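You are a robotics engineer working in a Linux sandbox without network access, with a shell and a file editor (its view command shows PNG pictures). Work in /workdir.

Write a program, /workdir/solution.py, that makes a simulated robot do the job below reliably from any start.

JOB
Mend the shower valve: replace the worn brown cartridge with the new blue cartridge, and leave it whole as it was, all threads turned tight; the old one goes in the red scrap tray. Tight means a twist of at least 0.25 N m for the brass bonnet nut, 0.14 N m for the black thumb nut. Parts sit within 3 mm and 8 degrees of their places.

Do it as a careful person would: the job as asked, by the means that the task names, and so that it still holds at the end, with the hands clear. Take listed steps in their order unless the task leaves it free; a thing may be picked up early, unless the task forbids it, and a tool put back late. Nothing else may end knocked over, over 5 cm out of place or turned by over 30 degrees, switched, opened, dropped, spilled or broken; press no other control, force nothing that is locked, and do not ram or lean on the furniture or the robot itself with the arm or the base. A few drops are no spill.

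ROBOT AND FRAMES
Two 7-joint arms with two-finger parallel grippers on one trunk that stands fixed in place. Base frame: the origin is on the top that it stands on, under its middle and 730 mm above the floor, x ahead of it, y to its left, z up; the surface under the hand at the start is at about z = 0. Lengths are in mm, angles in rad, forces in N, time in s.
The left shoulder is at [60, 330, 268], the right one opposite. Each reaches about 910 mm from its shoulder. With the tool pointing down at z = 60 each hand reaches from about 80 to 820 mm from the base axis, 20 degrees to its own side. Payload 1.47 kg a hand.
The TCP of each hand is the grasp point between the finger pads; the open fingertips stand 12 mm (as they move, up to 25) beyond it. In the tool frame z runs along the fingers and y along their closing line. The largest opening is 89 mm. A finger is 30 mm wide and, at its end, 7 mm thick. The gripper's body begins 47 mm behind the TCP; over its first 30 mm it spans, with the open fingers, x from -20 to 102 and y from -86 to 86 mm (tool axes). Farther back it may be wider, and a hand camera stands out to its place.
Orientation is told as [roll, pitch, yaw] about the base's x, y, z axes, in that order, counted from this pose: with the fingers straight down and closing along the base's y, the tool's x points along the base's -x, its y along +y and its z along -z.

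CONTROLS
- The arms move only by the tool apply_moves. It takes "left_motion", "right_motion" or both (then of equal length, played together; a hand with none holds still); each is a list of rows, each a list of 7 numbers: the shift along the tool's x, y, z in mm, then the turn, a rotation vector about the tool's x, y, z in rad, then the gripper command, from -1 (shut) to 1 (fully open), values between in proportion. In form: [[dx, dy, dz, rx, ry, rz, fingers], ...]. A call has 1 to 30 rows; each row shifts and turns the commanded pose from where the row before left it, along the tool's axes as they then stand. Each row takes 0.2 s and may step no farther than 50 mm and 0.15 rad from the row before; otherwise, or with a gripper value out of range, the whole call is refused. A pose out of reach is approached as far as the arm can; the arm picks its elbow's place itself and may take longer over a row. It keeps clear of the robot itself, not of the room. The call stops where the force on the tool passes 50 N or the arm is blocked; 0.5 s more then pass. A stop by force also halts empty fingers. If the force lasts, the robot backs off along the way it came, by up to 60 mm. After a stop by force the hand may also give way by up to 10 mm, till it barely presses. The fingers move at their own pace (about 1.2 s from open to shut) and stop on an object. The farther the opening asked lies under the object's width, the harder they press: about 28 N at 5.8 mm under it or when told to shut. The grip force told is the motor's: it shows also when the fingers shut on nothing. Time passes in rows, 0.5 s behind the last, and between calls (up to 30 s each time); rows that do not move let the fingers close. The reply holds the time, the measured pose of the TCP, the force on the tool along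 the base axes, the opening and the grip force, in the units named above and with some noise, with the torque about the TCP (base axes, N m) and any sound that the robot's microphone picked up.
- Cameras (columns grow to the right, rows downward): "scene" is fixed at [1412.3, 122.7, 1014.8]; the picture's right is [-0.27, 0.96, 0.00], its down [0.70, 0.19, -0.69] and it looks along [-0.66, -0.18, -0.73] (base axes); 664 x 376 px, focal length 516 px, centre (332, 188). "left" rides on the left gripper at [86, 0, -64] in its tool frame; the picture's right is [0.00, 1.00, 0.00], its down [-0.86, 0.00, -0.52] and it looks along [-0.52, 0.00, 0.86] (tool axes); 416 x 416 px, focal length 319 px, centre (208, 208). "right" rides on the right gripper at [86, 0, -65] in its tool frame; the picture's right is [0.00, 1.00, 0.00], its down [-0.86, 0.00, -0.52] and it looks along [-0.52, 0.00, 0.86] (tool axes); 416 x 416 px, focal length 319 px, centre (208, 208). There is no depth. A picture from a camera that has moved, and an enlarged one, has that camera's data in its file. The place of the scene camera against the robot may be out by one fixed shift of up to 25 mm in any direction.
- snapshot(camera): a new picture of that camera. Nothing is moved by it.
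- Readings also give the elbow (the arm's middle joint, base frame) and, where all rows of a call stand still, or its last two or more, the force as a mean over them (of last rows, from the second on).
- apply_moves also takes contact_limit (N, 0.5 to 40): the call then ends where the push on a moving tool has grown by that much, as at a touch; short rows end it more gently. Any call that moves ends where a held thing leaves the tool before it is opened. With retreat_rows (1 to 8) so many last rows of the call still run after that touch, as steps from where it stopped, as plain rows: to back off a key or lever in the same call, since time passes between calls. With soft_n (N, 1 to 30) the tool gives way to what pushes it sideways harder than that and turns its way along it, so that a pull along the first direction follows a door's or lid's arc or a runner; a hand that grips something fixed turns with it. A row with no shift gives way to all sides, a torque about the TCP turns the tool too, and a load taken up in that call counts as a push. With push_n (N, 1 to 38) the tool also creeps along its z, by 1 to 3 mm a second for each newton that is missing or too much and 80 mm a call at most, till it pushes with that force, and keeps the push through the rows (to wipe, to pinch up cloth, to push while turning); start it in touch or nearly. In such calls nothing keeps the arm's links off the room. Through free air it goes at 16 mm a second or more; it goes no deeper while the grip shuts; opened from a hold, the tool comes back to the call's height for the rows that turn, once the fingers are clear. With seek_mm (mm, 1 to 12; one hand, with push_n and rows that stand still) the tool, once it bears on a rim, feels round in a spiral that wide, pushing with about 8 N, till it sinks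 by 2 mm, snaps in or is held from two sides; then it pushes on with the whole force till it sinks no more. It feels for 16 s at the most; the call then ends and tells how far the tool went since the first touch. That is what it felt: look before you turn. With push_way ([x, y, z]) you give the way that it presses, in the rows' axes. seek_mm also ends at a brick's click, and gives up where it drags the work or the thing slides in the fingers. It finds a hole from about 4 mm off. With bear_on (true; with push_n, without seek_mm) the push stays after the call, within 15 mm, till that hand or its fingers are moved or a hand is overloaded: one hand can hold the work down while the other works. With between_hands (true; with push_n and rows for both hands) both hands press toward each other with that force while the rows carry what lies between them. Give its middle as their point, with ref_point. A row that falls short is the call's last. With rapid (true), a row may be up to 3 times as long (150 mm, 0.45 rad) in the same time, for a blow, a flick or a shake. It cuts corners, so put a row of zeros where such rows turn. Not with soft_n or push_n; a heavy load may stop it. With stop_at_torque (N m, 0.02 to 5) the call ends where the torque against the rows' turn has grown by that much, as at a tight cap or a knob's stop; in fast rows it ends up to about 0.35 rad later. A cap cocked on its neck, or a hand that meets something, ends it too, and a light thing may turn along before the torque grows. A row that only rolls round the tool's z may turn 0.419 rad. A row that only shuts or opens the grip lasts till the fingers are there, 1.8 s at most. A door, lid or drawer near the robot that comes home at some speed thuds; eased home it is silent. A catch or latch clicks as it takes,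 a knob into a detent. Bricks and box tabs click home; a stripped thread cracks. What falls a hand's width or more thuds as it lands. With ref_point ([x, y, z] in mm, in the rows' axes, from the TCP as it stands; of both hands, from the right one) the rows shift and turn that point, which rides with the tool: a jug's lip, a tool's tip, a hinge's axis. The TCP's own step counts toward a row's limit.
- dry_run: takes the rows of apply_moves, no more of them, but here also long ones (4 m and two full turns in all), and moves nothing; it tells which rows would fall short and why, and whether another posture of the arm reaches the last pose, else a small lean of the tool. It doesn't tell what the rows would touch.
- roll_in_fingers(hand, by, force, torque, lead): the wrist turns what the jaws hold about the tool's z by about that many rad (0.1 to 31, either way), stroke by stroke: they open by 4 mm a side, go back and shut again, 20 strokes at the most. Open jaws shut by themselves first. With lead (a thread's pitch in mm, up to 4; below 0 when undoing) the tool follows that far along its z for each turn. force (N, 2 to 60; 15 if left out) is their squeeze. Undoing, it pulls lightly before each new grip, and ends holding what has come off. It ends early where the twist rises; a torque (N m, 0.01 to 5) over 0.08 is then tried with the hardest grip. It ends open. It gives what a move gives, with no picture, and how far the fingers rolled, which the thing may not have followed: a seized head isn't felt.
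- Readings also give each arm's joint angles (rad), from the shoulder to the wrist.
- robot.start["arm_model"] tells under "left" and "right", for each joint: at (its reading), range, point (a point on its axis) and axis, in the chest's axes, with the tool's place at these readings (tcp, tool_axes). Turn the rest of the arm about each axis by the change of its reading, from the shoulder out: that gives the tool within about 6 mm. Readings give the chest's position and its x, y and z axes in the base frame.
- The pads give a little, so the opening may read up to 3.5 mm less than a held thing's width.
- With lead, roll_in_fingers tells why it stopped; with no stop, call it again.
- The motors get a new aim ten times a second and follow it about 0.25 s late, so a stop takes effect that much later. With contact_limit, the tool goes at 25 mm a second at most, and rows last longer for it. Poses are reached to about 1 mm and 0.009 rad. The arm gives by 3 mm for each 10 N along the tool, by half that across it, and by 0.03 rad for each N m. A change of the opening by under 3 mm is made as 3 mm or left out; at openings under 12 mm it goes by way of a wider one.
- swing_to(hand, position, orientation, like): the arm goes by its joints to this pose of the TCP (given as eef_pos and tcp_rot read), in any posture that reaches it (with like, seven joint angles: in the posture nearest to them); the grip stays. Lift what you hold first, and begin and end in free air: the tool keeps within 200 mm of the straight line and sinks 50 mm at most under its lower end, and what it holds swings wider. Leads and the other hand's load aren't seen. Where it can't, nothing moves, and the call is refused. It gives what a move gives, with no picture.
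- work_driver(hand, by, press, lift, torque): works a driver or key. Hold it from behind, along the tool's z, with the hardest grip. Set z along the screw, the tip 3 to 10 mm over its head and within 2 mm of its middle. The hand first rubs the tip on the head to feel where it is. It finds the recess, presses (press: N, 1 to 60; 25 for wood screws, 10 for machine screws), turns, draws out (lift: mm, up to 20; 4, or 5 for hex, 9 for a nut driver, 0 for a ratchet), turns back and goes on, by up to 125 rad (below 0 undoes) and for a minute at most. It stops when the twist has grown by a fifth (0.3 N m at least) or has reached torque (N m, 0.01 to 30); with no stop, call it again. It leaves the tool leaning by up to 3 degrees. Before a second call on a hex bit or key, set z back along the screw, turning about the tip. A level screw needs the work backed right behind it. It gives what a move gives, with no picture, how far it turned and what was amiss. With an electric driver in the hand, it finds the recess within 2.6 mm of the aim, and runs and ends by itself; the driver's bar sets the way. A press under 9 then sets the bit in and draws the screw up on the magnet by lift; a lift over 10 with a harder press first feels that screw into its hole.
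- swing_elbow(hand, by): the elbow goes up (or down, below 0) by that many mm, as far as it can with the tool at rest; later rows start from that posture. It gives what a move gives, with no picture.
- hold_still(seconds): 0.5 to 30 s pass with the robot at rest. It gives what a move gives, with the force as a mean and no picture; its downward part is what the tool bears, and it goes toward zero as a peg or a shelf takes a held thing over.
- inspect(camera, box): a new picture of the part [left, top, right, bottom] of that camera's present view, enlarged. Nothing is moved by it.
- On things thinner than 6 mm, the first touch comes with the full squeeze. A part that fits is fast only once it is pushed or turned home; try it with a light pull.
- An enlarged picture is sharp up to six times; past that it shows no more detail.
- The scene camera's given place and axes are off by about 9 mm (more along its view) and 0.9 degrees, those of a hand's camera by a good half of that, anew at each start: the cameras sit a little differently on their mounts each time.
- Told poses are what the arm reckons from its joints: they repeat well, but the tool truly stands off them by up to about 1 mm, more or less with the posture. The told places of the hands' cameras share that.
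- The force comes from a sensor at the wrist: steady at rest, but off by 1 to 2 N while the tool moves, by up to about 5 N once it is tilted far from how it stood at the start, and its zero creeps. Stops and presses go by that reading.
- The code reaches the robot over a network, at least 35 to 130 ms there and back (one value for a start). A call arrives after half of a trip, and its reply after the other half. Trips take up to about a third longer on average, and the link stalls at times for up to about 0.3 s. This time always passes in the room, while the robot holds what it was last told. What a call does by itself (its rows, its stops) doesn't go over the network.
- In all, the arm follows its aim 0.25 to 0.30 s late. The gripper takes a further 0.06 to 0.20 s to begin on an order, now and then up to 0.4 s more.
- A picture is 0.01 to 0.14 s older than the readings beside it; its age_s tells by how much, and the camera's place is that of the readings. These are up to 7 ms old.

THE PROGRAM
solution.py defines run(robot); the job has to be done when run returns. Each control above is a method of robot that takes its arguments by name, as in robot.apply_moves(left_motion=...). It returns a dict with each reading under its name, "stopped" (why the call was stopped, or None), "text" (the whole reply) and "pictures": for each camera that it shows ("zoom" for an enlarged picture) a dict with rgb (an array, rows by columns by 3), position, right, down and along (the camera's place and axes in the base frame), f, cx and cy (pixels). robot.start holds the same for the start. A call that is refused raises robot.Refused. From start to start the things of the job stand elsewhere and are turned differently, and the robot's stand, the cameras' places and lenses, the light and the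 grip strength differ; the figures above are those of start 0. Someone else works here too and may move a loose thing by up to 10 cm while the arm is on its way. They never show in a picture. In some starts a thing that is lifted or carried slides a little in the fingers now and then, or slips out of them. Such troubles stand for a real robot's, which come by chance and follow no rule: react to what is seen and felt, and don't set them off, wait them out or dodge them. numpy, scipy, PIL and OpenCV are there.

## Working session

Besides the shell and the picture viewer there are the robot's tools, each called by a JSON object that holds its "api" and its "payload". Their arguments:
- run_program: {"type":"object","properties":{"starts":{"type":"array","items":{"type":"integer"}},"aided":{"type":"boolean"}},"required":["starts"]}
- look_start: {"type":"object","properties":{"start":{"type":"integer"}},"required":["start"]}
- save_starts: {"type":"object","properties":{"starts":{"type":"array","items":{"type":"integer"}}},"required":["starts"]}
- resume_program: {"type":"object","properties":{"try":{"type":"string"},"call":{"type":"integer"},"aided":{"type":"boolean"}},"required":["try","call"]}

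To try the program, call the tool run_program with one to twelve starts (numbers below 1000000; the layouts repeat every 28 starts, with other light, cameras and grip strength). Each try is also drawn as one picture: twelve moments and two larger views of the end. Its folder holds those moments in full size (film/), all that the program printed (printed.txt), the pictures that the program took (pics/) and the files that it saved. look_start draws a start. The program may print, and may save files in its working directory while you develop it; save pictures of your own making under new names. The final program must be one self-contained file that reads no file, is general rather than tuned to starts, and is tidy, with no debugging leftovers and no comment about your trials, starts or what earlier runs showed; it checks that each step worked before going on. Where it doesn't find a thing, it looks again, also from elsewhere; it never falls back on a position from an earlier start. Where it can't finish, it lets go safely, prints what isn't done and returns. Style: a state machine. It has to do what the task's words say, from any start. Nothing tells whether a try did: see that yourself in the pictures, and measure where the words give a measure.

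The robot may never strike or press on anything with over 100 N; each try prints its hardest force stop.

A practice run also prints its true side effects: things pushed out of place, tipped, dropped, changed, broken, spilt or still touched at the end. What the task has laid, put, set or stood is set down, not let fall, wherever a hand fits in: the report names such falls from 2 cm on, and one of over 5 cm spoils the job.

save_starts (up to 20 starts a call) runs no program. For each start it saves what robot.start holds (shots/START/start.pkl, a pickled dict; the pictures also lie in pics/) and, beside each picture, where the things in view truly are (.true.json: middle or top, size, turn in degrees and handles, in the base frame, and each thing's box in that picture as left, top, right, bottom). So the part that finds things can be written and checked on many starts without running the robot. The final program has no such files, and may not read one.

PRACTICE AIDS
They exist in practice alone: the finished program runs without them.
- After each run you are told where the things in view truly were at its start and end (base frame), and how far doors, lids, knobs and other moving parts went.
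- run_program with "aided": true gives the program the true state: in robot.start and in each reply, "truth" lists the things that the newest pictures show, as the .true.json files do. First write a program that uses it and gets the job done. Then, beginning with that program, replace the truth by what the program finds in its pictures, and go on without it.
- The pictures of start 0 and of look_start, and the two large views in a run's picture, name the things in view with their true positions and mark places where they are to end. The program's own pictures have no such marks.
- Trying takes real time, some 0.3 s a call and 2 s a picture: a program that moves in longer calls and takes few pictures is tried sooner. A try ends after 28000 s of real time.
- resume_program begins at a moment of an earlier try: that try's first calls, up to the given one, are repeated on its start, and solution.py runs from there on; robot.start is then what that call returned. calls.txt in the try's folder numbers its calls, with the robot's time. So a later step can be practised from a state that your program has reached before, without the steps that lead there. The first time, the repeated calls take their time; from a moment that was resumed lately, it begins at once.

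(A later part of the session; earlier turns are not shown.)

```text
                                                                                                    
                                                                                                    

END calls 214 t 445.4 wall 785 cpu 75

start 11: the program ran to its end; ended at 818 s after 448 calls; force stops 0; side effects: valve cartridge on the floor; picture: runs/027_start11/film.png
truly, at the start (base frame, mm): new blue cartridge middle [566.0, 63.0, 60.0], turned -51.0 degrees; white shower knob middle [523.0, -106.0, 155.0], turned 45.0 degrees; nickel cover plate middle [523.0, -106.0, 127.0], turned 45.0 degrees; black thumb nut middle [481.0, -148.0, 128.0], turned 45.0 degrees; black thumb nut middle [566.0, -64.0, 128.0], turned 45.0 degrees; red scrap tray top [813.0, 28.0, 16.0], turned 45.0 degrees; leaflet middle [349.0, 71.0, 133.0], turned 47.0 degrees; shower valve middle [523.0, -106.0, 74.0], turned 45.0 degrees; shower valve board middle [559.0, -141.0, 12.0], turned 45.0 degrees
truly, at the end (base frame, mm): new blue cartridge middle [999.0, -833.0, -716.0], turned -125.0 degrees; white shower knob middle [523.0, -106.0, 155.0], turned 45.0 degrees; nickel cover plate middle [523.0, -106.0, 127.0], turned 45.0 degrees; black thumb nut middle [481.0, -148.0, 128.0], turned 45.0 degrees; black thumb nut middle [566.0, -64.0, 128.0], turned 45.0 degrees; red scrap tray top [813.0, 28.0, 16.0], turned 45.0 degrees; shower valve middle [523.0, -106.0, 74.0], turned 45.0 degrees; shower valve board middle [559.0, -141.0, 12.0], turned 45.0 degrees; leaflet middle [334.0, 61.0, 133.0], turned 39.0 degrees; red scrap tray middle [813.0, 28.0, 27.0], turned 45.0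 degrees
 [813, 28, 16] ; showeval [523, -106, 74] 0; scraptra [813, 28, 27] 0
  examine new cartridge [ 523.54 -122.7   156.14] 34.56 -> None cpu2.9
pick_up, new cartridge: it is not to be seen
== back_off [new cartridge] call 448 t818 wall1240
                                                                                                    
                                                                                                    
                                                                                                    
                                                                                                    
                                                                                                    
                                                                                                    
                                                                                                    
                                                                                                    
                                                                                                    
                                                                                                    
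                                                                                                    
                                                                                                    
                                                                                                    
                                                                                                    
                                                                                                    
                                                                                                    
                                                                                                    
                                                                                                    
                                                                                                    
                                                                                                    
                                                                                                    
                                                                                                    

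END calls 448 t 817.7 wall 1240 cpu 119

start 2: the program ran to its end; ended at 790 s after 385 calls; force stops 0; side effects: valve plate is still touched; picture: runs/027_start2/film.png
truly, at the start (base frame, mm): new blue cartridge middle [462.0, -19.0, 60.0], turned -159.0 degrees; white shower knob middle [523.0, -106.0, 155.0], turned 45.0 degrees; nickel cover plate middle [523.0, -106.0, 127.0], turned 45.0 degrees; black thumb nut middle [481.0, -148.0, 128.0], turned 45.0 degrees; black thumb nut middle [566.0, -64.0, 128.0], turned 45.0 degrees; red scrap tray top [708.0, 125.0, 16.0], turned 133.0 degrees; shower valve middle [523.0, -106.0, 74.0], turned 45.0 degrees; leaflet middle [342.0, 78.0, 133.0], turned 45.0 degrees; shower valve board middle [559.0, -141.0, 12.0], turned 45.0 degrees
truly, at the end (base frame, mm): new blue cartridge middle [462.0, -19.0, 60.0], turned -159.0 degrees; white shower knob middle [349.0, -244.0, 29.0], turned 51.0 degrees; brass bonnet nut middle [524.0, -106.0, 101.0], turned 45.0 degrees; nickel cover plate middle [527.0, -107.0, 156.0], turned 107.0 degrees; black thumb nut middle [620.0, -199.0, 19.0], turned -7.0 degrees; black thumb nut middle [452.0, -281.0, 19.0], turned -12.0 degrees; worn brown cartridge middle [524.0, -106.0, 107.0], turned 45.0 degrees; red scrap tray top [708.0, 125.0, 16.0], turned 133.0 degrees; shower valve middle [524.0, -106.0, 74.0], turned 45.0 degrees; shower valve board middle [559.0, -141.0, 12.0], turned 45.0 degrees; leaflet middle [339.0, 67.0, 133.0], turned 42.0 degrees; red scrap tray middle [708.0, 125.0, 27.0], turned 133.0 degrees
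 [-0.6, 0.5, 0.7] gap 38.3 J 0.5 0.3 -0.1 1.9 0.2 1.1 1.0 E 5/269
    #385 t790 apply3c [528.6, -108.6, 178.5] [0.0, -0.136, 2.398] F [0.0, 0.1, -1.8] gap 38.3 J 0.5 0.2 -0.1 1.9 0.2 1.1 1.1 E 5/271
GYM recovered t790 setbacks 1 turns 0
                                                                                                    
                                                                                                    
                                                                                                    
                                                                                                    
                                                                                                    
                                                                                                    
                                                                                                    
                                                                                                    
                                                                                                    
                                                                                                    
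                                                                                                    
                                                                                                    
                                                                                                    
                                                                                                    
                                                                                                    
                                                                                                    
                                                                                                    
                                                                                                    
                                                                                                    
                                                                                                    
                                                                                                    
                                                                                                    

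END calls 385 t 789.6 wall 1496 cpu 157

start 16: the program ran to its end; ended at 827 s after 396 calls; force stops 0; side effects: valve plate is still touched; picture: runs/027_start16/film.png
truly, at the start (base frame, mm): new blue cartridge middle [500.0, 101.0, 60.0], turned 81.0 degrees; white shower knob middle [488.0, -71.0, 155.0], turned 45.0 degrees; nickel cover plate middle [488.0, -71.0, 127.0], turned 45.0 degrees; black thumb nut middle [445.0, -113.0, 128.0], turned 45.0 degrees; black thumb nut middle [530.0, -28.0, 128.0], turned 45.0 degrees; red scrap tray top [778.0, 64.0, 16.0], turned 45.0 degrees; leaflet middle [307.0, 122.0, 133.0], turned 46.0 degrees; shower valve middle [488.0, -71.0, 74.0], turned 45.0 degrees; shower valve board middle [523.0, -106.0, 12.0], turned 45.0 degrees
truly, at the end (base frame, mm): new blue cartridge middle [500.0, 101.0, 60.0], turned 81.0 degrees; white shower knob middle [341.0, -196.0, 29.0], turned 49.0 degrees; brass bonnet nut middle [487.0, -71.0, 101.0], turned 46.0 degrees; nickel cover plate middle [378.0, -266.0, 52.0], turned -71.0 degrees; black thumb nut middle [587.0, -164.0, 19.0], turned -37.0 degrees; black thumb nut middle [304.0, -134.0, 19.0], turned -67.0 degrees; worn brown cartridge middle [487.0, -71.0, 107.0], turned 45.0 degrees; red scrap tray top [778.0, 64.0, 16.0], turned 45.0 degrees; shower valve board middle [523.0, -106.0, 12.0], turned 45.0 degrees; shower valve middle [487.0, -71.0, 74.0], turned 45.0 degrees; leaflet middle [307.0, 122.0, 133.0], turned 46.0 degrees
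, 0.0, 0.3] gap 38.4 J 0.2 -0.1 -0.1 2.7 0.4 0.6 0.5 E -1/297
    #396 t827 apply3c [379.6, -270.9, 72.3] [-0.112, -0.203, 2.438] F [0.2, 0.1, -2.4] gap 38.4 J 0.2 -0.1 -0.1 2.7 0.3 0.7 0.5 E -3/297
GYM recovered t827 setbacks 1 turns 0
                                                                                                    
                                                                                                    
                                                                                                    
                                                                                                    
                                                                                                    
                                                                                                    
                                                                                                    
                                                                                                    
                                                                                                    
                                                                                                    
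                                                                                                    
                                                                                                    
                                                                                                    
                                                                                                    
                                                                                                    
                                                                                                    
                                                                                                    
                                                                                                    
                                                                                                    
                                                                                                    
                                                                                                    
                                                                                                    

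END calls 396 t 827.1 wall 1527 cpu 157

start 12: the program ran to its end; ended at 833 s after 429 calls; force stops 0; side effects: none; picture: runs/027_start12/film.png
truly, at the start (base frame, mm): new blue cartridge middle [583.0, 45.0, 60.0], turned 25.0 degrees; white shower knob middle [523.0, -106.0, 155.0], turned 45.0 degrees; nickel cover plate middle [523.0, -106.0, 127.0], turned 45.0 degrees; black thumb nut middle [481.0, -148.0, 128.0], turned 45.0 degrees; black thumb nut middle [566.0, -64.0, 128.0], turned 45.0 degrees; red scrap tray top [813.0, 28.0, 16.0], turned 45.0 degrees; leaflet middle [328.0, 91.0, 133.0], turned 44.0 degrees; shower valve middle [523.0, -106.0, 74.0], turned 45.0 degrees; shower valve board middle [559.0, -141.0, 12.0], turned 45.0 degrees
truly, at the end (base frame, mm): new blue cartridge middle [583.0, 45.0, 60.0], turned 25.0 degrees; white shower knob middle [347.0, -245.0, 29.0], turned 56.0 degrees; brass bonnet nut middle [473.0, -230.0, 36.0], turned 111.0 degrees; nickel cover plate middle [454.0, -338.0, 21.0], turned 45.0 degrees; black thumb nut middle [623.0, -198.0, 19.0], turned -22.0 degrees; black thumb nut middle [340.0, -168.0, 19.0], turned -23.0 degrees; worn brown cartridge middle [524.0, -105.0, 108.0], turned 45.0 degrees; red scrap tray top [813.0, 28.0, 16.0], turned 45.0 degrees; shower valve middle [524.0, -106.0, 74.0], turned 45.0 degrees; shower valve board middle [559.0, -141.0, 12.0], turned 45.0 degrees; leaflet middle [305.0, 108.0, 133.0], turned 35.0 degrees; red scrap tray middle [813.0, 28.0, 27.0], turned 45.0 degrees
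[813, 28, 27] 0
  examine brass bonnet nut [ 474.6  -229.18   36.26] 24.09 -> P[ 485.   -224.88   36.29] tilt90.0@-160 yaw110.2 cpu2.8
  first_hold brass bonnet nut -> None cpu0.0
== turn_upright [brass bonnet nut] call 429 t832 wall1543
                                                                                                    
                                                                                                    
                                                                                                    
                                                                                                    
                                                                                                    
                                                                                                    
                                                                                                    
                                                                                                    
                                                                                                    
                                                                                                    
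                                                                                                    
                                                                                                    
                                                                                                    
                                                                                                    
                                                                                                    
                                                                                                    
                                                                                                    
                                                                                                    
                                                                                                    
                                                                                                    
                                                                                                    
                                                                                                    

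END calls 429 t 832.4 wall 1543 cpu 73

start 3: the program ran to its end; ended at 815 s after 419 calls; force stops 0; side effects: none; picture: runs/027_start3/film.png
truly, at the start (base frame, mm): new blue cartridge middle [519.0, 232.0, 60.0], turned 153.0 degrees; white shower knob middle [453.0, 35.0, 155.0], turned 45.0 degrees; nickel cover plate middle [453.0, 35.0, 127.0], turned 45.0 degrees; black thumb nut middle [410.0, -7.0, 128.0], turned 45.0 degrees; black thumb nut middle [495.0, 78.0, 128.0], turned 45.0 degrees; red scrap tray top [623.0, 272.0, 16.0], turned -58.0 degrees; leaflet middle [227.0, 259.0, 133.0], turned 50.0 degrees; shower valve middle [453.0, 35.0, 74.0], turned 45.0 degrees; red scrap tray middle [623.0, 272.0, 27.0], turned -58.0 degrees; shower valve board middle [488.0, 0.0, 12.0], turned 45.0 degrees
truly, at the end (base frame, mm): new blue cartridge middle [519.0, 232.0, 60.0], turned 153.0 degrees; white shower knob middle [311.0, -108.0, 29.0], turned 46.0 degrees; brass bonnet nut middle [452.0, 35.0, 105.0], turned -22.0 degrees; nickel cover plate middle [380.0, -199.0, 21.0], turned 45.0 degrees; black thumb nut middle [551.0, -59.0, 19.0], turned -43.0 degrees; black thumb nut middle [259.0, -30.0, 19.0], turned -71.0 degrees; worn brown cartridge middle [452.0, 35.0, 108.0], turned 45.0 degrees; red scrap tray top [623.0, 272.0, 16.0], turned -58.0 degrees; shower valve middle [452.0, 35.0, 74.0], turned 45.0 degrees; shower valve board middle [488.0, 0.0, 12.0], turned 45.0 degrees; leaflet middle [227.0, 259.0, 133.0], turned 50.0 degrees; red scrap tray middle [623.0, 272.0, 27.0], turned -58.0 degrees
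.8 0.3 1.1 1.3 E 60/265
    #419 t815 apply3 [452.6, 29.7, 195.1] [-0.002, 0.002, 2.36] F [0.4, 0.8, -0.6] gap 64.0 J 1.5 0.3 -0.9 1.8 0.3 1.1 1.3 E 60/265
park, brass bonnet nut: gym
== back_off [brass bonnet nut] call 419 t815 wall1526
                                                                                                    
                                                                                                    
                                                                                                    
                                                                                                    
                                                                                                    
                                                                                                    
                                                                                                    
                                                                                                    
                                                                                                    
                                                                                                    
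                                                                                                    
                                                                                                    
                                                                                                    
                                                                                                    
                                                                                                    
                                                                                                    
                                                                                                    
                                                                                                    
                                                                                                    
                                                                                                    
                                                                                                    
                                                                                                    

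END calls 419 t 815.3 wall 1526 cpu 60

start 22: the program ran to its end; ended at 679 s after 382 calls; force stops 0; side effects: none; picture: runs/027_start22/film.png
truly, at the start (base frame, mm): new blue cartridge middle [449.0, -23.0, 60.0], turned -35.0 degrees; white shower knob middle [523.0, -106.0, 155.0], turned 45.0 degrees; nickel cover plate middle [523.0, -106.0, 127.0], turned 45.0 degrees; black thumb nut middle [481.0, -148.0, 128.0], turned 45.0 degrees; black thumb nut middle [566.0, -64.0, 128.0], turned 45.0 degrees; red scrap tray top [813.0, 28.0, 16.0], turned 45.0 degrees; leaflet middle [347.0, 75.0, 133.0], turned 46.0 degrees; shower valve middle [523.0, -106.0, 74.0], turned 45.0 degrees; shower valve board middle [559.0, -141.0, 12.0], turned 45.0 degrees
truly, at the end (base frame, mm): new blue cartridge middle [449.0, -23.0, 60.0], turned -35.0 degrees; white shower knob middle [380.0, -238.0, 29.0], turned 44.0 degrees; brass bonnet nut middle [567.0, -255.0, 25.0], turned -19.0 degrees; nickel cover plate middle [382.0, -381.0, 21.0], turned 46.0 degrees; black thumb nut middle [623.0, -199.0, 19.0], turned -45.0 degrees; black thumb nut middle [455.0, -284.0, 19.0], turned -22.0 degrees; worn brown cartridge middle [537.0, -340.0, 60.0], turned -49.0 degrees; red scrap tray top [813.0, 28.0, 16.0], turned 45.0 degrees; shower valve middle [523.0, -106.0, 74.0], turned 45.0 degrees; shower valve board middle [559.0, -141.0, 12.0], turned 45.0 degrees
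r plate
Not done: fit on, black thumb nut
Not done: fit on, black thumb nut
Not done: fit on, knob
    #382 t679 apply1 [535.7, -336.8, 335.7] [-0.145, -0.005, 0.545] F [-0.5, -0.3, 0.2] gap 88.3 J -3.0 -0.5 3.0 1.0 3.1 -1.5 -0.5 E 5/226
                                                                                                    
                                                                                                    
                                                                                                    
                                                                                                    
                                                                                                    
                                                                                                    
                                                                                                    
                                                                                                    
                                                                                                    
                                                                                                    
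                                                                                                    
                                                                                                    
                                                                                                    
                                                                                                    
                                                                                                    
                                                                                                    
                                                                                                    
                                                                                                    
                                                                                                    
                                                                                                    
                                                                                                    
                                                                                                    

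END calls 382 t 679.1 wall 1322 cpu 48
```

```bash
cd /workdir; ls; ls runs | tail -30; wc -l src/*.py; cat tools/rec.sh; cat tools/lg.sh; cat tools/hook.py
```

```text
out
pics
runs
shots
solution.py
src
src_bak_025
start0
tools
023_start3
023_start4
023_start5
023_start6
024_start3
025_start1
025_start10
025_start11
025_start12
025_start13
025_start14
025_start15
025_start17
025_start2
025_start6
025_start7
025_start9
026_start6
027_start0
027_start1
027_start11
027_start12
027_start13
027_start16
027_start2
027_start22
027_start3
027_start4
027_start6
027_start7
   16 src/00_head.py
  109 src/10_geom.py
  158 src/20_shape.py
   88 src/25_things.py
  284 src/30_view.py
  145 src/40_arm.py
  108 src/50_bench.py
  136 src/55_guess.py
  288 src/60_look.py
  410 src/70_hand.py
  201 src/80_job.py
 1943 total
#!/bin/bash
# rec.sh run from to part-regex : recovery log without plain moves
W=3000 /workdir/tools/lg.sh $1 "$2" "$3" | awk -v P="$4" '
/ v[0-9]+ T / { n=split($0,a,";"); o=""; for(i=1;i<=n;i++) if (a[i] ~ P) { x=a[i]; sub(/.* T /,"",x); o=o x }; if (o!=last && o!="") {print "   " $1 " T" o; last=o}; next }
/^ #[0-9]+ t[0-9]+ apply/ { if ($0 !~ /TOUCH|thud|left the|blocked|reach|stopped|r[0-9]+:/) next }
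/examine .* None/ {ne++; next}
{ if (ne) {print "   (" ne " examine None)"; ne=0}; print }' | cut -c1-${W:-200}
#!/bin/bash
# lg.sh run from to
sed -e 's/the force on the tool changed by as much.*/TOUCH/' -e 's/stopped in row//' -e 's/(right hand)://' -e 's/ hardest press of base, trunk or arm so far:/ HP/' -e 's/stops so far:/ST/' -e 's/ j7 [-0-9.]*//' -e 's/ cpu0\..//' -e 's/tilt0.0@0 //' -e 's/  */ /g' /workdir/runs/$1/printed.txt | sed -n "/$2/,/${3:-END}/p" | cut -c1-${W:-220}


# ======== DEV HOOK
import pickle as _pk, time as _tm, functools as _ft, traceback as _tb
np.set_printoptions(precision=2, suppress=True, linewidth=220)
DEV = dict(stop_after=None, drops={}, quiet=False)
_STARTS = {(354, -169, 347): 0, (356, -163, 325): 1, (458, -203, 300): 2, (550, -330, 316): 3, (550, -330, 310): 4, (339, -197, 378): 5, (328, -627, 334): 6, (458, -243, 303): 7, (401, -230, 294): 8, (330, -210, 360): 9, (353, -169, 341): 10, (395, -241, 311): 11, (348, -179, 351): 12, (434, -330, 357): 13, (377, -269, 340): 14, (349, -177, 345): 15, (434, -330, 292): 16, (355, -166, 348): 17, (356, -166, 383): 18, (434, -329, 327): 19, (337, -198, 342): 20, (434, -330, 311): 21, (399, -236, 305): 22, (360, -154, 325): 23, (350, -177, 340): 24, (395, -243, 343): 25, (418, -199, 299): 26, (336, -201, 375): 27}
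class _R:
    def __init__(s, r):
        s.r = r; s.start = r.start; s.Refused = r.Refused; s.n = 0; s.t = 0; s.truth = r.start.get('truth'); s.lean = []
        s.no = _STARTS.get(tuple(round(x) for x in r.start['right_eef_pos'])); s.plan = dict(DEV['drops'].get(s.no, {})); print('start', s.no, s.plan)
    def __getattr__(s, k):
        f = getattr(s.r, k)
        def g(**a):
            job = _G.get('job'); cut = False
            if k == 'apply_moves' and job and job.steps and job.fitter.load and job.fitter.arm.held_width and 'right_motion' in a:
                key = 12 - len(job.steps)
                if key in s.plan:
                    rows = a['right_motion']
                    if s.plan[key] < len(rows):
                        n = s.plan.pop(key); gg = 2 * (job.fitter.arm.gap + 12) / 89 - 1
                        a['right_motion'] = rows[:n] + [r[:6] + [min(gg, 1)] for r in rows[n:n + 2]]; cut = True
                    else: s.plan[key] -= len(rows)
            rep = f(**a); s.n += 1
            if cut:
                rep = dict(f(right_motion=[[0] * 6 + [-1]])); s.n += 1; rep['stopped'] = 'left'; rep['text'] += '\nINJECTED: the held thing left the tool'
            if 'truth' in rep and k in ('snapshot', 'inspect'): s.truth = rep['truth']
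            if 't' in rep: s.t = rep['t']
            if k == 'dry_run':
                if 'short' in rep['text']: print('      dry:', rep['text'][:230])
            elif 'right_eef_pos' in rep:
                ex = [x[:120] for x in rep['text'].split('\n') if not x.startswith(('left_', 'right_', 'chest', 't:')) and 'joints allow' not in x and not x.startswith(('hardest press', 'stops so far'))]
                ex = [x.replace('the force on the tool changed by as much as was asked', 'TOUCH').split('; the commanded')[0].replace('stopped in row ', 'r').replace(' (right hand)', '').replace('stopped: the twist at the wrist rose to the torque asked for', 'TIGHT') for x in ex]
                rows = a.get('right_motion', [])
                F = rep['right_wrist_force']
                if len(rows) == 1 and abs(abs(rows[0][2]) - 2.5) < .3 and not ex:
                    s.lean.append(f"{rep['right_eef_pos'][2]:.1f}:{F[2]:.0f}")
                else:
                    s.flush()
                    print(f"    #{s.n} t{s.t:.0f} {k[:5]}{len(rows)}{'c' if 'contact_limit' in a else ''}", rep['right_eef_pos'], rep['right_tcp_rot'], 'F', F, 'gap', rep['right_finger_gap'], 'J', *[f'{x:.1f}' for x in rep['right_joint angles']], 'E', _elb(rep), *ex)
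            return rep
        return g
    def flush(s):
        if s.lean: print('      lean', ' '.join(s.lean)); s.lean = []
_G = {}
def _elb(rep):
    e = vec(*rep['right_elbow']) - (60, -330, 268); R = Rotation.from_euler('xyz', rep['right_tcp_rot']).as_matrix() @ DOWN
    w = vec(*rep['right_eef_pos']) - 247 * R[:, 2] - (60, -330, 268); n = unit(np.cross(Z, w))
    return f'{e @ n:.0f}/{e[2]:.0f}'
def _fmt(x):
    if isinstance(x, Pose): return f'P{x.p} tilt{np.degrees(x.tilt):.1f}@{np.degrees(bearing(x.axis)):.0f} yaw{np.degrees(bearing(x.R[:,0])):.1f}'
    if isinstance(x, Thing): return x.name
    if isinstance(x, Hold): return f'Hold({x.tool.p} lean{np.degrees(attitude(x.tool)[0])} side{np.degrees(attitude(x.tool)[1]):.0f} w{x.width} o{x.opening} c{x.cost:.2f})'
    if isinstance(x, (tuple, list)): return '(' + ' '.join(map(_fmt, x[:4])) + ')'
    if isinstance(x, float): return f'{x:.2f}'
    if isinstance(x, View): return f'v{getattr(x, "idx", "?")}'
    if callable(x) and hasattr(x, '__name__'): return x.__name__
    if isinstance(x, Shape): return 'S'
    return str(x)
def _trace(cls, names, pre=False):
    for n in names:
        def mk(f, n):
            @_ft.wraps(f)
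            def g(self, *a, **k):
                _G['r'].flush()
                if pre:
                    print(f'== {n} [{self.part.name if self.steps else ""}] call {_G["r"].n} t{_G["r"].t:.0f} wall{_tm.time()-_G["t0"]:.0f}')
                    if _G['r'].t > DEV.get('tmax', 2100): raise SystemExit
                    if DEV['stop_after'] and DEV['stop_after'](self, n): raise SystemExit
                t = _tm.process_time(); r = f(self, *a, **k); _G['r'].flush()
                if not pre: print(f'  {n}', *map(_fmt, [x for x in a if not isinstance(x, list)]), '->', _fmt(r), f'cpu{_tm.process_time()-t:.1f}')
                return r
            return g
        setattr(cls, n, mk(getattr(cls, n), n))
_trace(Job, [n for n in ('survey take_off pick_up turn_upright put_aside park scrap check_tray fit_on check_seat back_off give_up finish hold_valve').split() if hasattr(Job, n)], True)
_trace(Fitter, 'tray_is_under_hand tray_is_filled stroke_and_pull spot_valve fit_tray examine confirm first_hold plan_turn place_for place_in_tray aim_at_guide'.split())
_bf = best_fit
def best_fit(shape, starts, views, ways, reach, enough=0.75):
    r = _bf(shape, starts, views, ways, reach, enough); print('    fit', _fmt(views), _fmt(r)); return r
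_fm = fit_mount
def fit_mount(shape, pose, views, eye, reach):
    r = _fm(shape, pose, views, eye, reach); print('    mount', _fmt(r), eye.mount.p, f'{agreement(shape, r, views):.2f}'); return r
_mg = Fitter.measure_grip
def _mg2(self):
    r = _mg(self); g = self.load[1]; print('  grip', g.p, 'tilt', np.degrees(g.axis[:2]), 'spin', round(np.degrees(bearing(g.R[:, 0])), 1), r); return r
Fitter.measure_grip = _mg2
_sh = Paintwork.share
def _sh2(self, pose):
    r = _sh(self, pose)
    if self.shape is TRAY: print(f'    tray share {r:.2f}')
    return r
Paintwork.share = _sh2
def _torque(job):
    f = job.fitter; arm = f.arm
    for part in job.bench.nuts:
        hold = f.first_hold(part, f.holds_along(part)); f.grasp(part, hold); f.load = None; out = []
        for k in range(22):
            rep = job.robot.r.apply_moves(right_motion=[[0, 0, 0, 0, 0, -0.02, -1]]); out.append(rep['right_moment'][2])
        print('BREAKAWAY', out); arm.read(rep); arm.aim = arm.pose; arm.set_fingers(40); arm.play(line(arm.aim, arm.aim.shifted(60 * Z)))
_vw = Scout.view
def _vw2(self, point=None, half=None, past_load=True):
    v = _vw(self, point, half, past_load); v.idx = _G['i'] = _G.get('i', -1) + 1
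    cv2.imwrite(f'v{v.idx:03d}.png', v.rgb[:, :, ::-1].astype(np.uint8))
    P = lambda p: None if p is None else (p.p, p.R)
    b = self.bench; things = [b.board, b.valve, b.leaflet, b.tray, *b.parts]
    _pk.dump(dict(f=v.f, cx=v.centre[0] + .5, cy=v.centre[1] + .5, tool=P(v.tool), gap=v.gap, mount=P(self.eye.mount), wood=self.eye.wood, front=self.front,
                  load=self.load and (b.parts.index(self.load[0]), P(self.load[1])), past=past_load, poses=[P(t.pose) for t in things], seated=[p.seated for p in b.parts],
                  truth=_G['r'].truth), open(f'v{v.idx:03d}.pkl', 'wb'))
    if _G['r'].truth and not DEV['quiet']:
        print(f'    v{v.idx} T', '; '.join(f"{t['name'].split()[-2][:5]}{t['name'].split()[-1][:3]} {t.get('centre', t.get('top'))} {t.get('tilt', '')}" for t in _G['r'].truth if ' ' in t['name'] and 'board' not in t['name']).replace('.0', ''))
    return v
Scout.view = _vw2
_pl = Guesser.places
def _pl2(self, centre, reach):
    t = _tm.process_time(); r = _pl(self, centre, reach); print('  places', *[np.round(p) for p in r[:5]], len(r), f'cpu{_tm.process_time()-t:.1f}'); return r
Guesser.places = _pl2
_rif = Arm.roll_in_fingers
def _rif2(self, **how):
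    if not DEV.get('fast') or how['by'] > 0: return _rif(self, **how)
    left = -how['by']; done = 0; self.held_width = None; wide = self.gap + (8 if self.opening == 0 else 0)
    def turn(a, dz):
        n = int(np.ceil(abs(a) / 0.4)); return [Pose(self.aim.p + Z * dz * k / n, rot(Z * a * k / n) @ self.aim.R) for k in range(1, n + 1)]
    while left > 0.3:
        a = min(5.4, left); self.set_fingers(wide); self.play(turn(self.last_joint - 2.7 + 1e-3, 0)); self.set_fingers(0); self.relax()
        self.play(turn(a, -how['lead'] * a / 2 / np.pi)); self.relax(); left -= a; done += a
    self.set_fingers(wide); return done
Arm.roll_in_fingers = _rif2
def _gym(job, name):
    r = _G['r']; f = job.fitter; plan = DEV['gym'].get(r.no)
    if not plan or not f.load or job.part is not _G['gympart']: return
    if 'rng' not in _G: _G['rng'] = np.random.default_rng(DEV.get('seed', 0) * 100 + r.no); _G['left'] = plan[1]
    else: print(f'GYM recovered t{r.t:.0f} setbacks {job.setbacks} turns {job.turns}')
    if _G['left'] == 0: raise SystemExit
    _G['left'] -= 1; rng = _G['rng']; job.setbacks = job.turns = 0; f.failed.clear(); part, grip = f.load; valve = job.bench.valve.pose
    for _ in range(200):
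        kind = rng.choice(list(plan[2]) if len(plan) > 2 else ['e', 'b', 'c', 'l'])
        top = (158 if job.bench.old.seated or job.bench.new.seated else 140) + 3
        lean = 0
        if kind == 'c': foot = valve((part.seat[0] + rng.normal() * 10, rng.normal() * 10, top))
        elif kind == 'e': foot = valve((-rng.uniform(60, 130), rng.uniform(-30, 60), top))
        elif kind == 'b': foot = valve((-rng.uniform(130, 260), rng.uniform(-60, 70), rng.uniform(60, 170)))
        else: foot = valve((-rng.uniform(150, 280), rng.uniform(-90, 40), rng.uniform(50, 90))); lean = rng.uniform(0.7, 1.05)
        R = hand_axes(rng.uniform(-3.1, 3.1) if lean else f.front, lean); tool = Pose(foot - R @ grip.p, R)
        if f.arm.reaches(tool) and norm(flat(tool((0, 0, -247)) - f.arm.shoulder)) > 300 and job.bench.room(tool, 70, f.load) > 2 and job.bench.headroom(tool, 70) > 5 and f.arm.could_follow(f.route(tool)): break
    f.travel(tool); print(f'GYM drop {part.name} kind {kind} at', np.round(foot), f'lean {lean:.2f} t{r.t:.0f}')
    f.arm.set_fingers(f.arm.gap + 14); f.arm.play([f.arm.aim] * 3)
    raise Dropped('gym')
for _n in ('park', 'scrap', 'fit_on'):
    def _mk(f, n):
        @_ft.wraps(f)
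        def g(self):
            if 'gym' in DEV: _gym(self, n)
            return f(self)
        return g
    setattr(Job, _n, _mk(getattr(Job, _n), _n))
def run(robot):
    _G.clear(); _G['r'] = r = _R(robot); _G['t0'] = _tm.time()
    try:
        _G['job'] = job = Job(r)
        if 'setup' in DEV: DEV['setup'](job)
        if 'gym' in DEV and r.no in DEV['gym']:
            k = DEV['gym'][r.no][0]; _G['gympart'] = job.steps[k][0]
            if k == 6: job.steps = [(job.bench.new, job.park)]
        job.run()
        if 'after' in DEV and not job.steps: DEV['after'](job)
    except SystemExit: pass
    except Exception: print(_tb.format_exc())
    r.flush(); print('\n' * DEV.get('pad', 0) + (' ' * 100 + '\n') * 22); print('END calls', r.n, 't', r.t, 'wall', round(_tm.time() - _G['t0']), 'cpu', round(_tm.process_time()))
```

```bash
cd /workdir; cat src/00_head.py src/10_geom.py src/20_shape.py src/25_things.py
```

```text
"""Mends the shower valve with the right arm and its hand camera.

Every thing is a small solid model. Colour says roughly where it is; fitting the model's edges
to the pictures says exactly where. The same models keep the hand clear of what stands about.
The job itself is the state machine in class Job. Lengths are in mm, angles in rad, forces in N.
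"""
import copy
import re
from functools import cached_property, lru_cache
from itertools import count, islice, product

import cv2
import numpy as np
from scipy.optimize import least_squares
from scipy.spatial.transform import Rotation

# ---------------------------------------------------------------- geometry

X, Y, Z = np.eye(3)
DOWN = np.diag([-1.0, 1.0, -1.0])       # tool axes at roll = pitch = yaw = 0
DEGREE = np.pi / 180


def vec(*values):
    return np.array(values, float)


def unit(v):
    return v / (np.linalg.norm(v, axis=-1, keepdims=True) + 1e-12)


def norm(v):
    return float(np.linalg.norm(v))


def rot(axis_angle):
    return cv2.Rodrigues(np.array(axis_angle, float))[0]


def rotvec(R):
    return Rotation.from_matrix(R).as_rotvec()


def wrap(angle):
    return (angle + np.pi) % (2 * np.pi) - np.pi


def bearing(v):
    return float(np.arctan2(v[1], v[0]))


def heading(angle):
    return vec(np.cos(angle), np.sin(angle), 0)


def flat(v):
    return vec(v[0], v[1], 0)


def around(count):
    return np.arange(count) * 2 * np.pi / count


def shifts(farthest, step):
    """A grid of level shifts, the shortest first."""
    steps = np.arange(-farthest, farthest + 1, step)
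    return sorted((vec(x, y, 0) for x in steps for y in steps), key=norm)


def angle_between(a, b):
    return float(np.arctan2(norm(np.cross(a, b)), np.dot(a, b)))


def swing(a, b):
    """The least rotation that takes direction a to direction b."""
    axis = np.cross(a, b)
    if norm(axis) < 1e-9:
        axis = np.cross(a, X if abs(a[0]) < 0.9 else Y)
    return rot(unit(axis) * angle_between(a, b))


def hand_axes(side, lean=0.0):
    """Tool axes with the camera toward bearing `side`; `lean` tips the fingers that way."""
    return rot(heading(side - np.pi / 2) * lean) @ rot(Z * (side + np.pi)) @ DOWN


class Pose:
    """A place and three axes. Calling it maps its own points to the outer frame."""

    def __init__(self, p, R=None):
        self.p = np.array(p, float)
        self.R = np.eye(3) if R is None else np.array(R, float)

    def __call__(self, points):
        return np.asarray(points, float) @ self.R.T + self.p

    def __mul__(self, other):
        return Pose(self(other.p), self.R @ other.R)

    def local(self, points):
        return (np.asarray(points, float) - self.p) @ self.R

    def inverse(self):
        return Pose(-self.p @ self.R, self.R.T)

    def shifted(self, shift):
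        return Pose(self.p + shift, self.R)

    def raised_to(self, z):
        return self.shifted(Z * max(0.0, z - self.p[2]))

    def nudged(self, twist, pivot=(0, 0, 0)):
        """Shifted by twist[:3] and turned by twist[3:] about one of its own points."""
        R = rot(twist[3:]) @ self.R
        return Pose(self(pivot) + twist[:3] - R @ pivot, R)

    @property
    def axis(self):
        return self.R[:, 2]

    @property
    def tilt(self):
        return angle_between(self.axis, Z)


# ---------------------------------------------------------------- shapes

class Shape:
    """A rigid thing made of round walls and boxes, with the edges that a camera sees on it.

    walls: (x, y, low z, high z, low radius, high radius, bore radius)
    boxes: (low corner, high corner)
    rims:  (x, y, z, radius)
    lines: (one end, other end)
    """

    def __init__(self, walls=(), boxes=(), rims=(), lines=()):
        self.walls, self.boxes = list(walls), [(vec(*a), vec(*b)) for a, b in boxes]
        self.rims, self.lines = list(rims), [(vec(*a), vec(*b)) for a, b in lines]

    def __add__(self, other):
        return Shape(self.walls + other.walls, self.boxes + other.boxes,
                     self.rims + other.rims, self.lines + other.lines)

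    def at(self, x, y, z):
        d = vec(x, y, z)
        return Shape([(w[0] + x, w[1] + y, w[2] + z, w[3] + z, *w[4:]) for w in self.walls],
                     [(a + d, b + d) for a, b in self.boxes],
                     [(r[0] + x, r[1] + y, r[2] + z, r[3]) for r in self.rims],
                     [(a + d, b + d) for a, b in self.lines])

    @cached_property
    def hulls(self):
        """The corner points of each wall and each box."""
        ring = np.array([heading(a) for a in around(16)])
        corners = np.array(list(np.ndindex(2, 2, 2)))
        return ([np.vstack([ring * r0 + (x, y, z0), ring * r1 + (x, y, z1)])
                 for x, y, z0, z1, r0, r1, _ in self.walls]
                + [low + corners * (high - low) for low, high in self.boxes])

    @cached_property
    def corners(self):
        return np.vstack(self.hulls)

    @cached_property
    def middle(self):
        return (self.corners.min(0) + self.corners.max(0)) / 2

    @cached_property
    def radius(self):
        return float(np.linalg.norm(self.corners - self.middle, axis=1).max())

    @cached_property
    def bulk(self):
        """Points that fill the shape closely."""
        low, high = self.corners.min(0), self.corners.max(0)
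        points = high - 0.1 - 1.7 * np.indices(np.ceil((high - low) / 1.7).astype(int)).reshape(3, -1).T
        return points[self.distance(points) < 0]

    def skin(self, spacing):
        """Points all over the surface."""
        points = []
        for x, y, z0, z1, r0, r1, _ in self.walls:
            ring = np.array([heading(a) for a in around(max(6, int(6.3 * r0 / spacing)))])
            for t in np.linspace(0, 1, 2 + int((z1 - z0) / spacing)):
                points.append(ring * (r0 + t * (r1 - r0)) + (x, y, z0 + t * (z1 - z0)))
        for low, high in self.boxes:
            counts = 2 + ((high - low) // spacing).astype(int)
            grid = np.array(list(np.ndindex(*counts))) / (counts - 1)
            points.append(low + grid[((grid == 0) | (grid == 1)).any(1)] * (high - low))
        return np.vstack(points)

    def distance(self, points):
        """How far each point lies outside at least; below zero inside."""
        x, y, z = np.moveaxis(points, -1, 0)
        nearest = np.full(x.shape, np.inf)
        for cx, cy, z0, z1, r0, r1, bore in self.walls:
            r = np.hypot(x - cx, y - cy)
            beside = r - (r0 if r0 == r1 else np.interp(z, (z0, z1), (r0, r1)))
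            if bore:
                beside = np.maximum(beside, bore - r)
            nearest = np.minimum(nearest, np.maximum(beside, np.maximum(z0 - z, z - z1)))
        for low, high in self.boxes:
            nearest = np.minimum(nearest, np.maximum(low - points, points - high).max(-1))
        return nearest

    def hides(self, points, eye, grown=0.0):
        """Which points cannot be seen from the eye because this shape is in the way."""
        steps = np.r_[0.6:6:0.6, 6:40:1.5, 40:130:2.5][:, None]
        return (self.distance(points[:, None] + steps * unit(eye - points)[:, None]) < grown).any(1)

    def outline(self, eye, spacing):
        """Points on the edges that the eye sees, and the edges' directions there."""
        points, ways, lines = [], [], list(self.lines)
        for x, y, z, r in self.rims:
            a = around(max(6, int(2 * np.pi * r / spacing)))
            points.append(np.c_[x + r * np.cos(a), y + r * np.sin(a), z + 0 * a])
            ways.append(np.c_[-np.sin(a), np.cos(a), 0 * a])
        for x, y, z0, z1, r0, r1, _ in self.walls:
            to_eye = eye - (x, y, z0)
            cosine = (r0 + (r1 - r0) / (z1 - z0) * to_eye[2]) / (norm(to_eye[:2]) + 1e-9)
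            for side in (-1, 1) if abs(cosine) < 1 else ():
                out = heading(bearing(to_eye) + side * np.arccos(cosine))
                lines.append((vec(x, y, z0) + r0 * out, vec(x, y, z1) + r1 * out))
        for a, b in lines:
            count = max(1, int(norm(np.cross(b - a, unit(eye - a))) / spacing))
            points.append(a + np.outer((np.arange(count) + 0.5) / count, b - a))
            ways.append(np.tile(unit(b - a), (count, 1)))
        points, ways = np.vstack(points), np.vstack(ways)
        seen = ~self.hides(points, eye, -0.15)
        return points[seen], ways[seen]


def turned_part(*walls, rims=()):
    """A round part from its walls (low z, high z, low radius, high radius, bore radius)."""
    edges = {(z, r) for z0, z1, r0, r1, _ in walls for z, r in ((z0, r0), (z1, r1))}
    return Shape([(0, 0, *w) for w in walls], rims=[(0, 0, *e) for e in sorted(edges | set(rims))])


def rectangle(half_x, half_y, z):
    corners = [(half_x * a, half_y * b, z) for a, b in ((1, 1), (-1, 1), (-1, -1), (1, -1))]
    return list(zip(corners, corners[1:] + corners[:1]))


def slab(half_x, half_y, low, high):
    return Shape(boxes=[((-half_x, -half_y, low), (half_x, half_y, high))],
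                 lines=rectangle(half_x, half_y, high))


# ---------------------------------------------------------------- the hand

WIDE_OPEN = 89.0
PALM = Shape(boxes=[((20, -24, -100), (102, 24, -47)), ((-20, -30, -77), (20, 30, -47)),
                    ((-38, -55, -160), (38, 55, -77))])
WRIST = turned_part((-297, -268, 97, 126, 0), (-268, -226, 126, 126, 0), (-226, -197, 126, 97, 0),
                    (-197, -160, 50, 50, 0))        # whichever way it is bent


def finger_reach(gap):
    """How far the fingertips stand beyond the TCP at this opening."""
    return float(np.interp(gap, [0, 10, 25, 35, 50, 70, 89], [24.8, 25.4, 25.3, 24.9, 23.3, 18.8, 12.5]))


@lru_cache(None)
def fingers(gap):
    """The fingers and their links in the tool frame."""
    tip, boxes = finger_reach(gap), []
    for side in (-1, 1):
        for half, y0, y1, z0, z1 in ((15, 0, 7, -38, 0), (12, 6, 14, -45, -15), (15, 4, 22, -54, -38),
                                     (15, 8, 41, -85, -52)):
            y = sorted((side * (gap / 2 + y0), side * (gap / 2 + y1)))
            boxes.append(((-half, y[0], tip + z0), (half, y[1], tip + z1)))
    return Shape(boxes=boxes)


@lru_cache(None)
def hand_points(gap):
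    """Points all over the hand in the tool frame, and how much room each needs to spare."""
    groups = ((fingers(gap).skin(10), 0), (PALM.skin(14), 5), (WRIST.skin(20), 8))
    return (np.vstack([points for points, _ in groups]),
            np.concatenate([np.full(len(points), spare) for points, spare in groups]))


# ---------------------------------------------------------------- the things of the job

BOARD_TOP = 12.0
CARTRIDGE_SEAT = 59.5

STUD = turned_part((121, 135, 3, 3, 0), (135, 136, 3, 2, 0))
POST = turned_part((75, 118, 6, 6, 0)) + STUD
POSTS = POST.at(60, 0, 0) + POST.at(-60, 0, 0)
NECK = turned_part((50, 84, 23, 23, 15.5), (84, 99.5, 19, 19, 15.5), rims=[(99.5, 15.5)])
PIPES = Shape(boxes=[((-96, -11, 52), (-22, 11, 76)), ((22, -11, 52), (96, 11, 76))])
VALVE = slab(100, 65, BOARD_TOP, 50) + NECK + PIPES + POSTS

BARREL = turned_part((1.5, 49.5, 14, 14, 0), rims=[(10.5, 14), (28, 14)])
STEM = turned_part((49.5, 91.5, 5, 5, 0), (91.5, 95, 5, 4, 0))
CARTRIDGE = BARREL + STEM + Shape(walls=[(0, 0, 0, 1.5, 12.5, 14, 0)])
BONNET = Shape(walls=[(0, 0, 0, 22, 25, 25, 19.3), (0, 0, 21.5, 26, 25, 25, 7.25)],
               rims=[(0, 0, z, r) for z, r in ((0, 25), (0, 20.2), (21.5, 8.2), (26, 25), (26, 7.25))])
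PLATE = (slab(80, 55, 0, 3) + turned_part((3, 17, 20, 20, 8.6), rims=[(17, 8.6)])
         + Shape(rims=[(60, 0, 3, 4), (-60, 0, 3, 4)]))
NUT = turned_part((0, 4, 8, 8, 3.25), (4, 14, 12.5, 12.5, 3.25), rims=[(14, 3.25), (0, 3.25)])
KNOB = turned_part((0, 6.1, 15.8, 22, 0), (6.1, 28, 22, 22, 0), (28, 33.2, 22, 16.7, 0),
                   rims=[(33.4, 8), (0, 6.1)])

BOARD = slab(420, 170, 0, BOARD_TOP).at(0, -50, 0)       # in the valve's frame
TRAY_FLOOR = 4.0
TRAY = Shape(boxes=[((-65, -50, 0), (65, 50, TRAY_FLOOR)),
                    ((-65, -50, 0), (-60, 50, 30)), ((60, -50, 0), (65, 50, 30)),
                    ((-65, -50, 0), (65, -45, 30)), ((-65, 45, 0), (65, 50, 30))],
             lines=rectangle(65, 50, 30) + rectangle(60, 45, 30))
SHEET = slab(210, 148.5, -2, 0).at(0, 148.5, 0)          # from the middle of its lower edge
BEHIND_SHEET = Shape(boxes=[((-210, 0, -40), (210, 297, 0))])


class Thing:
    """Something on the bench. `paints` pairs each colour with the piece that shows it."""

    def __init__(self, name, shape, paints=(), solid=None):
        self.name, self.shape, self.paints = name, shape, paints
        self.solid = solid or shape
        self.pose = None

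    @property
    def place(self):
        return self.pose(self.shape.middle)


class Thread:
    """A thread's pitch, how far a part travels along it, and the torque to tighten it with."""

    def __init__(self, pitch, travel, twist):
        self.pitch, self.travel, self.twist = pitch, travel, twist
        self.angle = 2 * np.pi * travel / pitch

    def advance(self, angle):
        return self.pitch * angle / (2 * np.pi)


class Part(Thing):
    """A part of the valve, with its own z along its axis and its origin at its foot.

    seat:    where its foot is on the valve
    grip:    the TCP's height over its foot when it is held along its axis
    waists:  (height, width) of the places where it can be pinched; the first goes with `grip`
    guide:   the piece of the valve that it slips over or into, in the valve's frame
    """

    def __init__(self, name, shape, paints, seat, grip, waists, guide, thread=None):
        super().__init__(name, shape, paints)
        self.seat, self.grip, self.waists, self.guide, self.thread = vec(*seat), grip, waists, guide, thread
        self.width = waists[0][1]
        self.height = shape.corners[:, 2].max()
        self.mouth = guide.corners[:, 2].max()
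        self.round = not shape.boxes
        self.skin = shape.skin(8)
        foot = shape.corners[shape.corners[:, 2] == 0]
        self.steady = np.arctan2(foot[:, 1].max(), self.height / 2) / 2     # a tilt that it rights itself from
        self.seated = True


def cartridge(name, paints):
    return Part(name, CARTRIDGE, paints, (0, 0, CARTRIDGE_SEAT), 77.5, [(72, 10), (28, 28)], NECK)


def thumb_nut(x):
    return Part("black thumb nut", NUT, [("black", NUT)], (x, 0, 121), 31, [(9, 25), (7, 25)], STUD.at(x, 0, 0),
                Thread(1.0, 6.0, 0.23))
```

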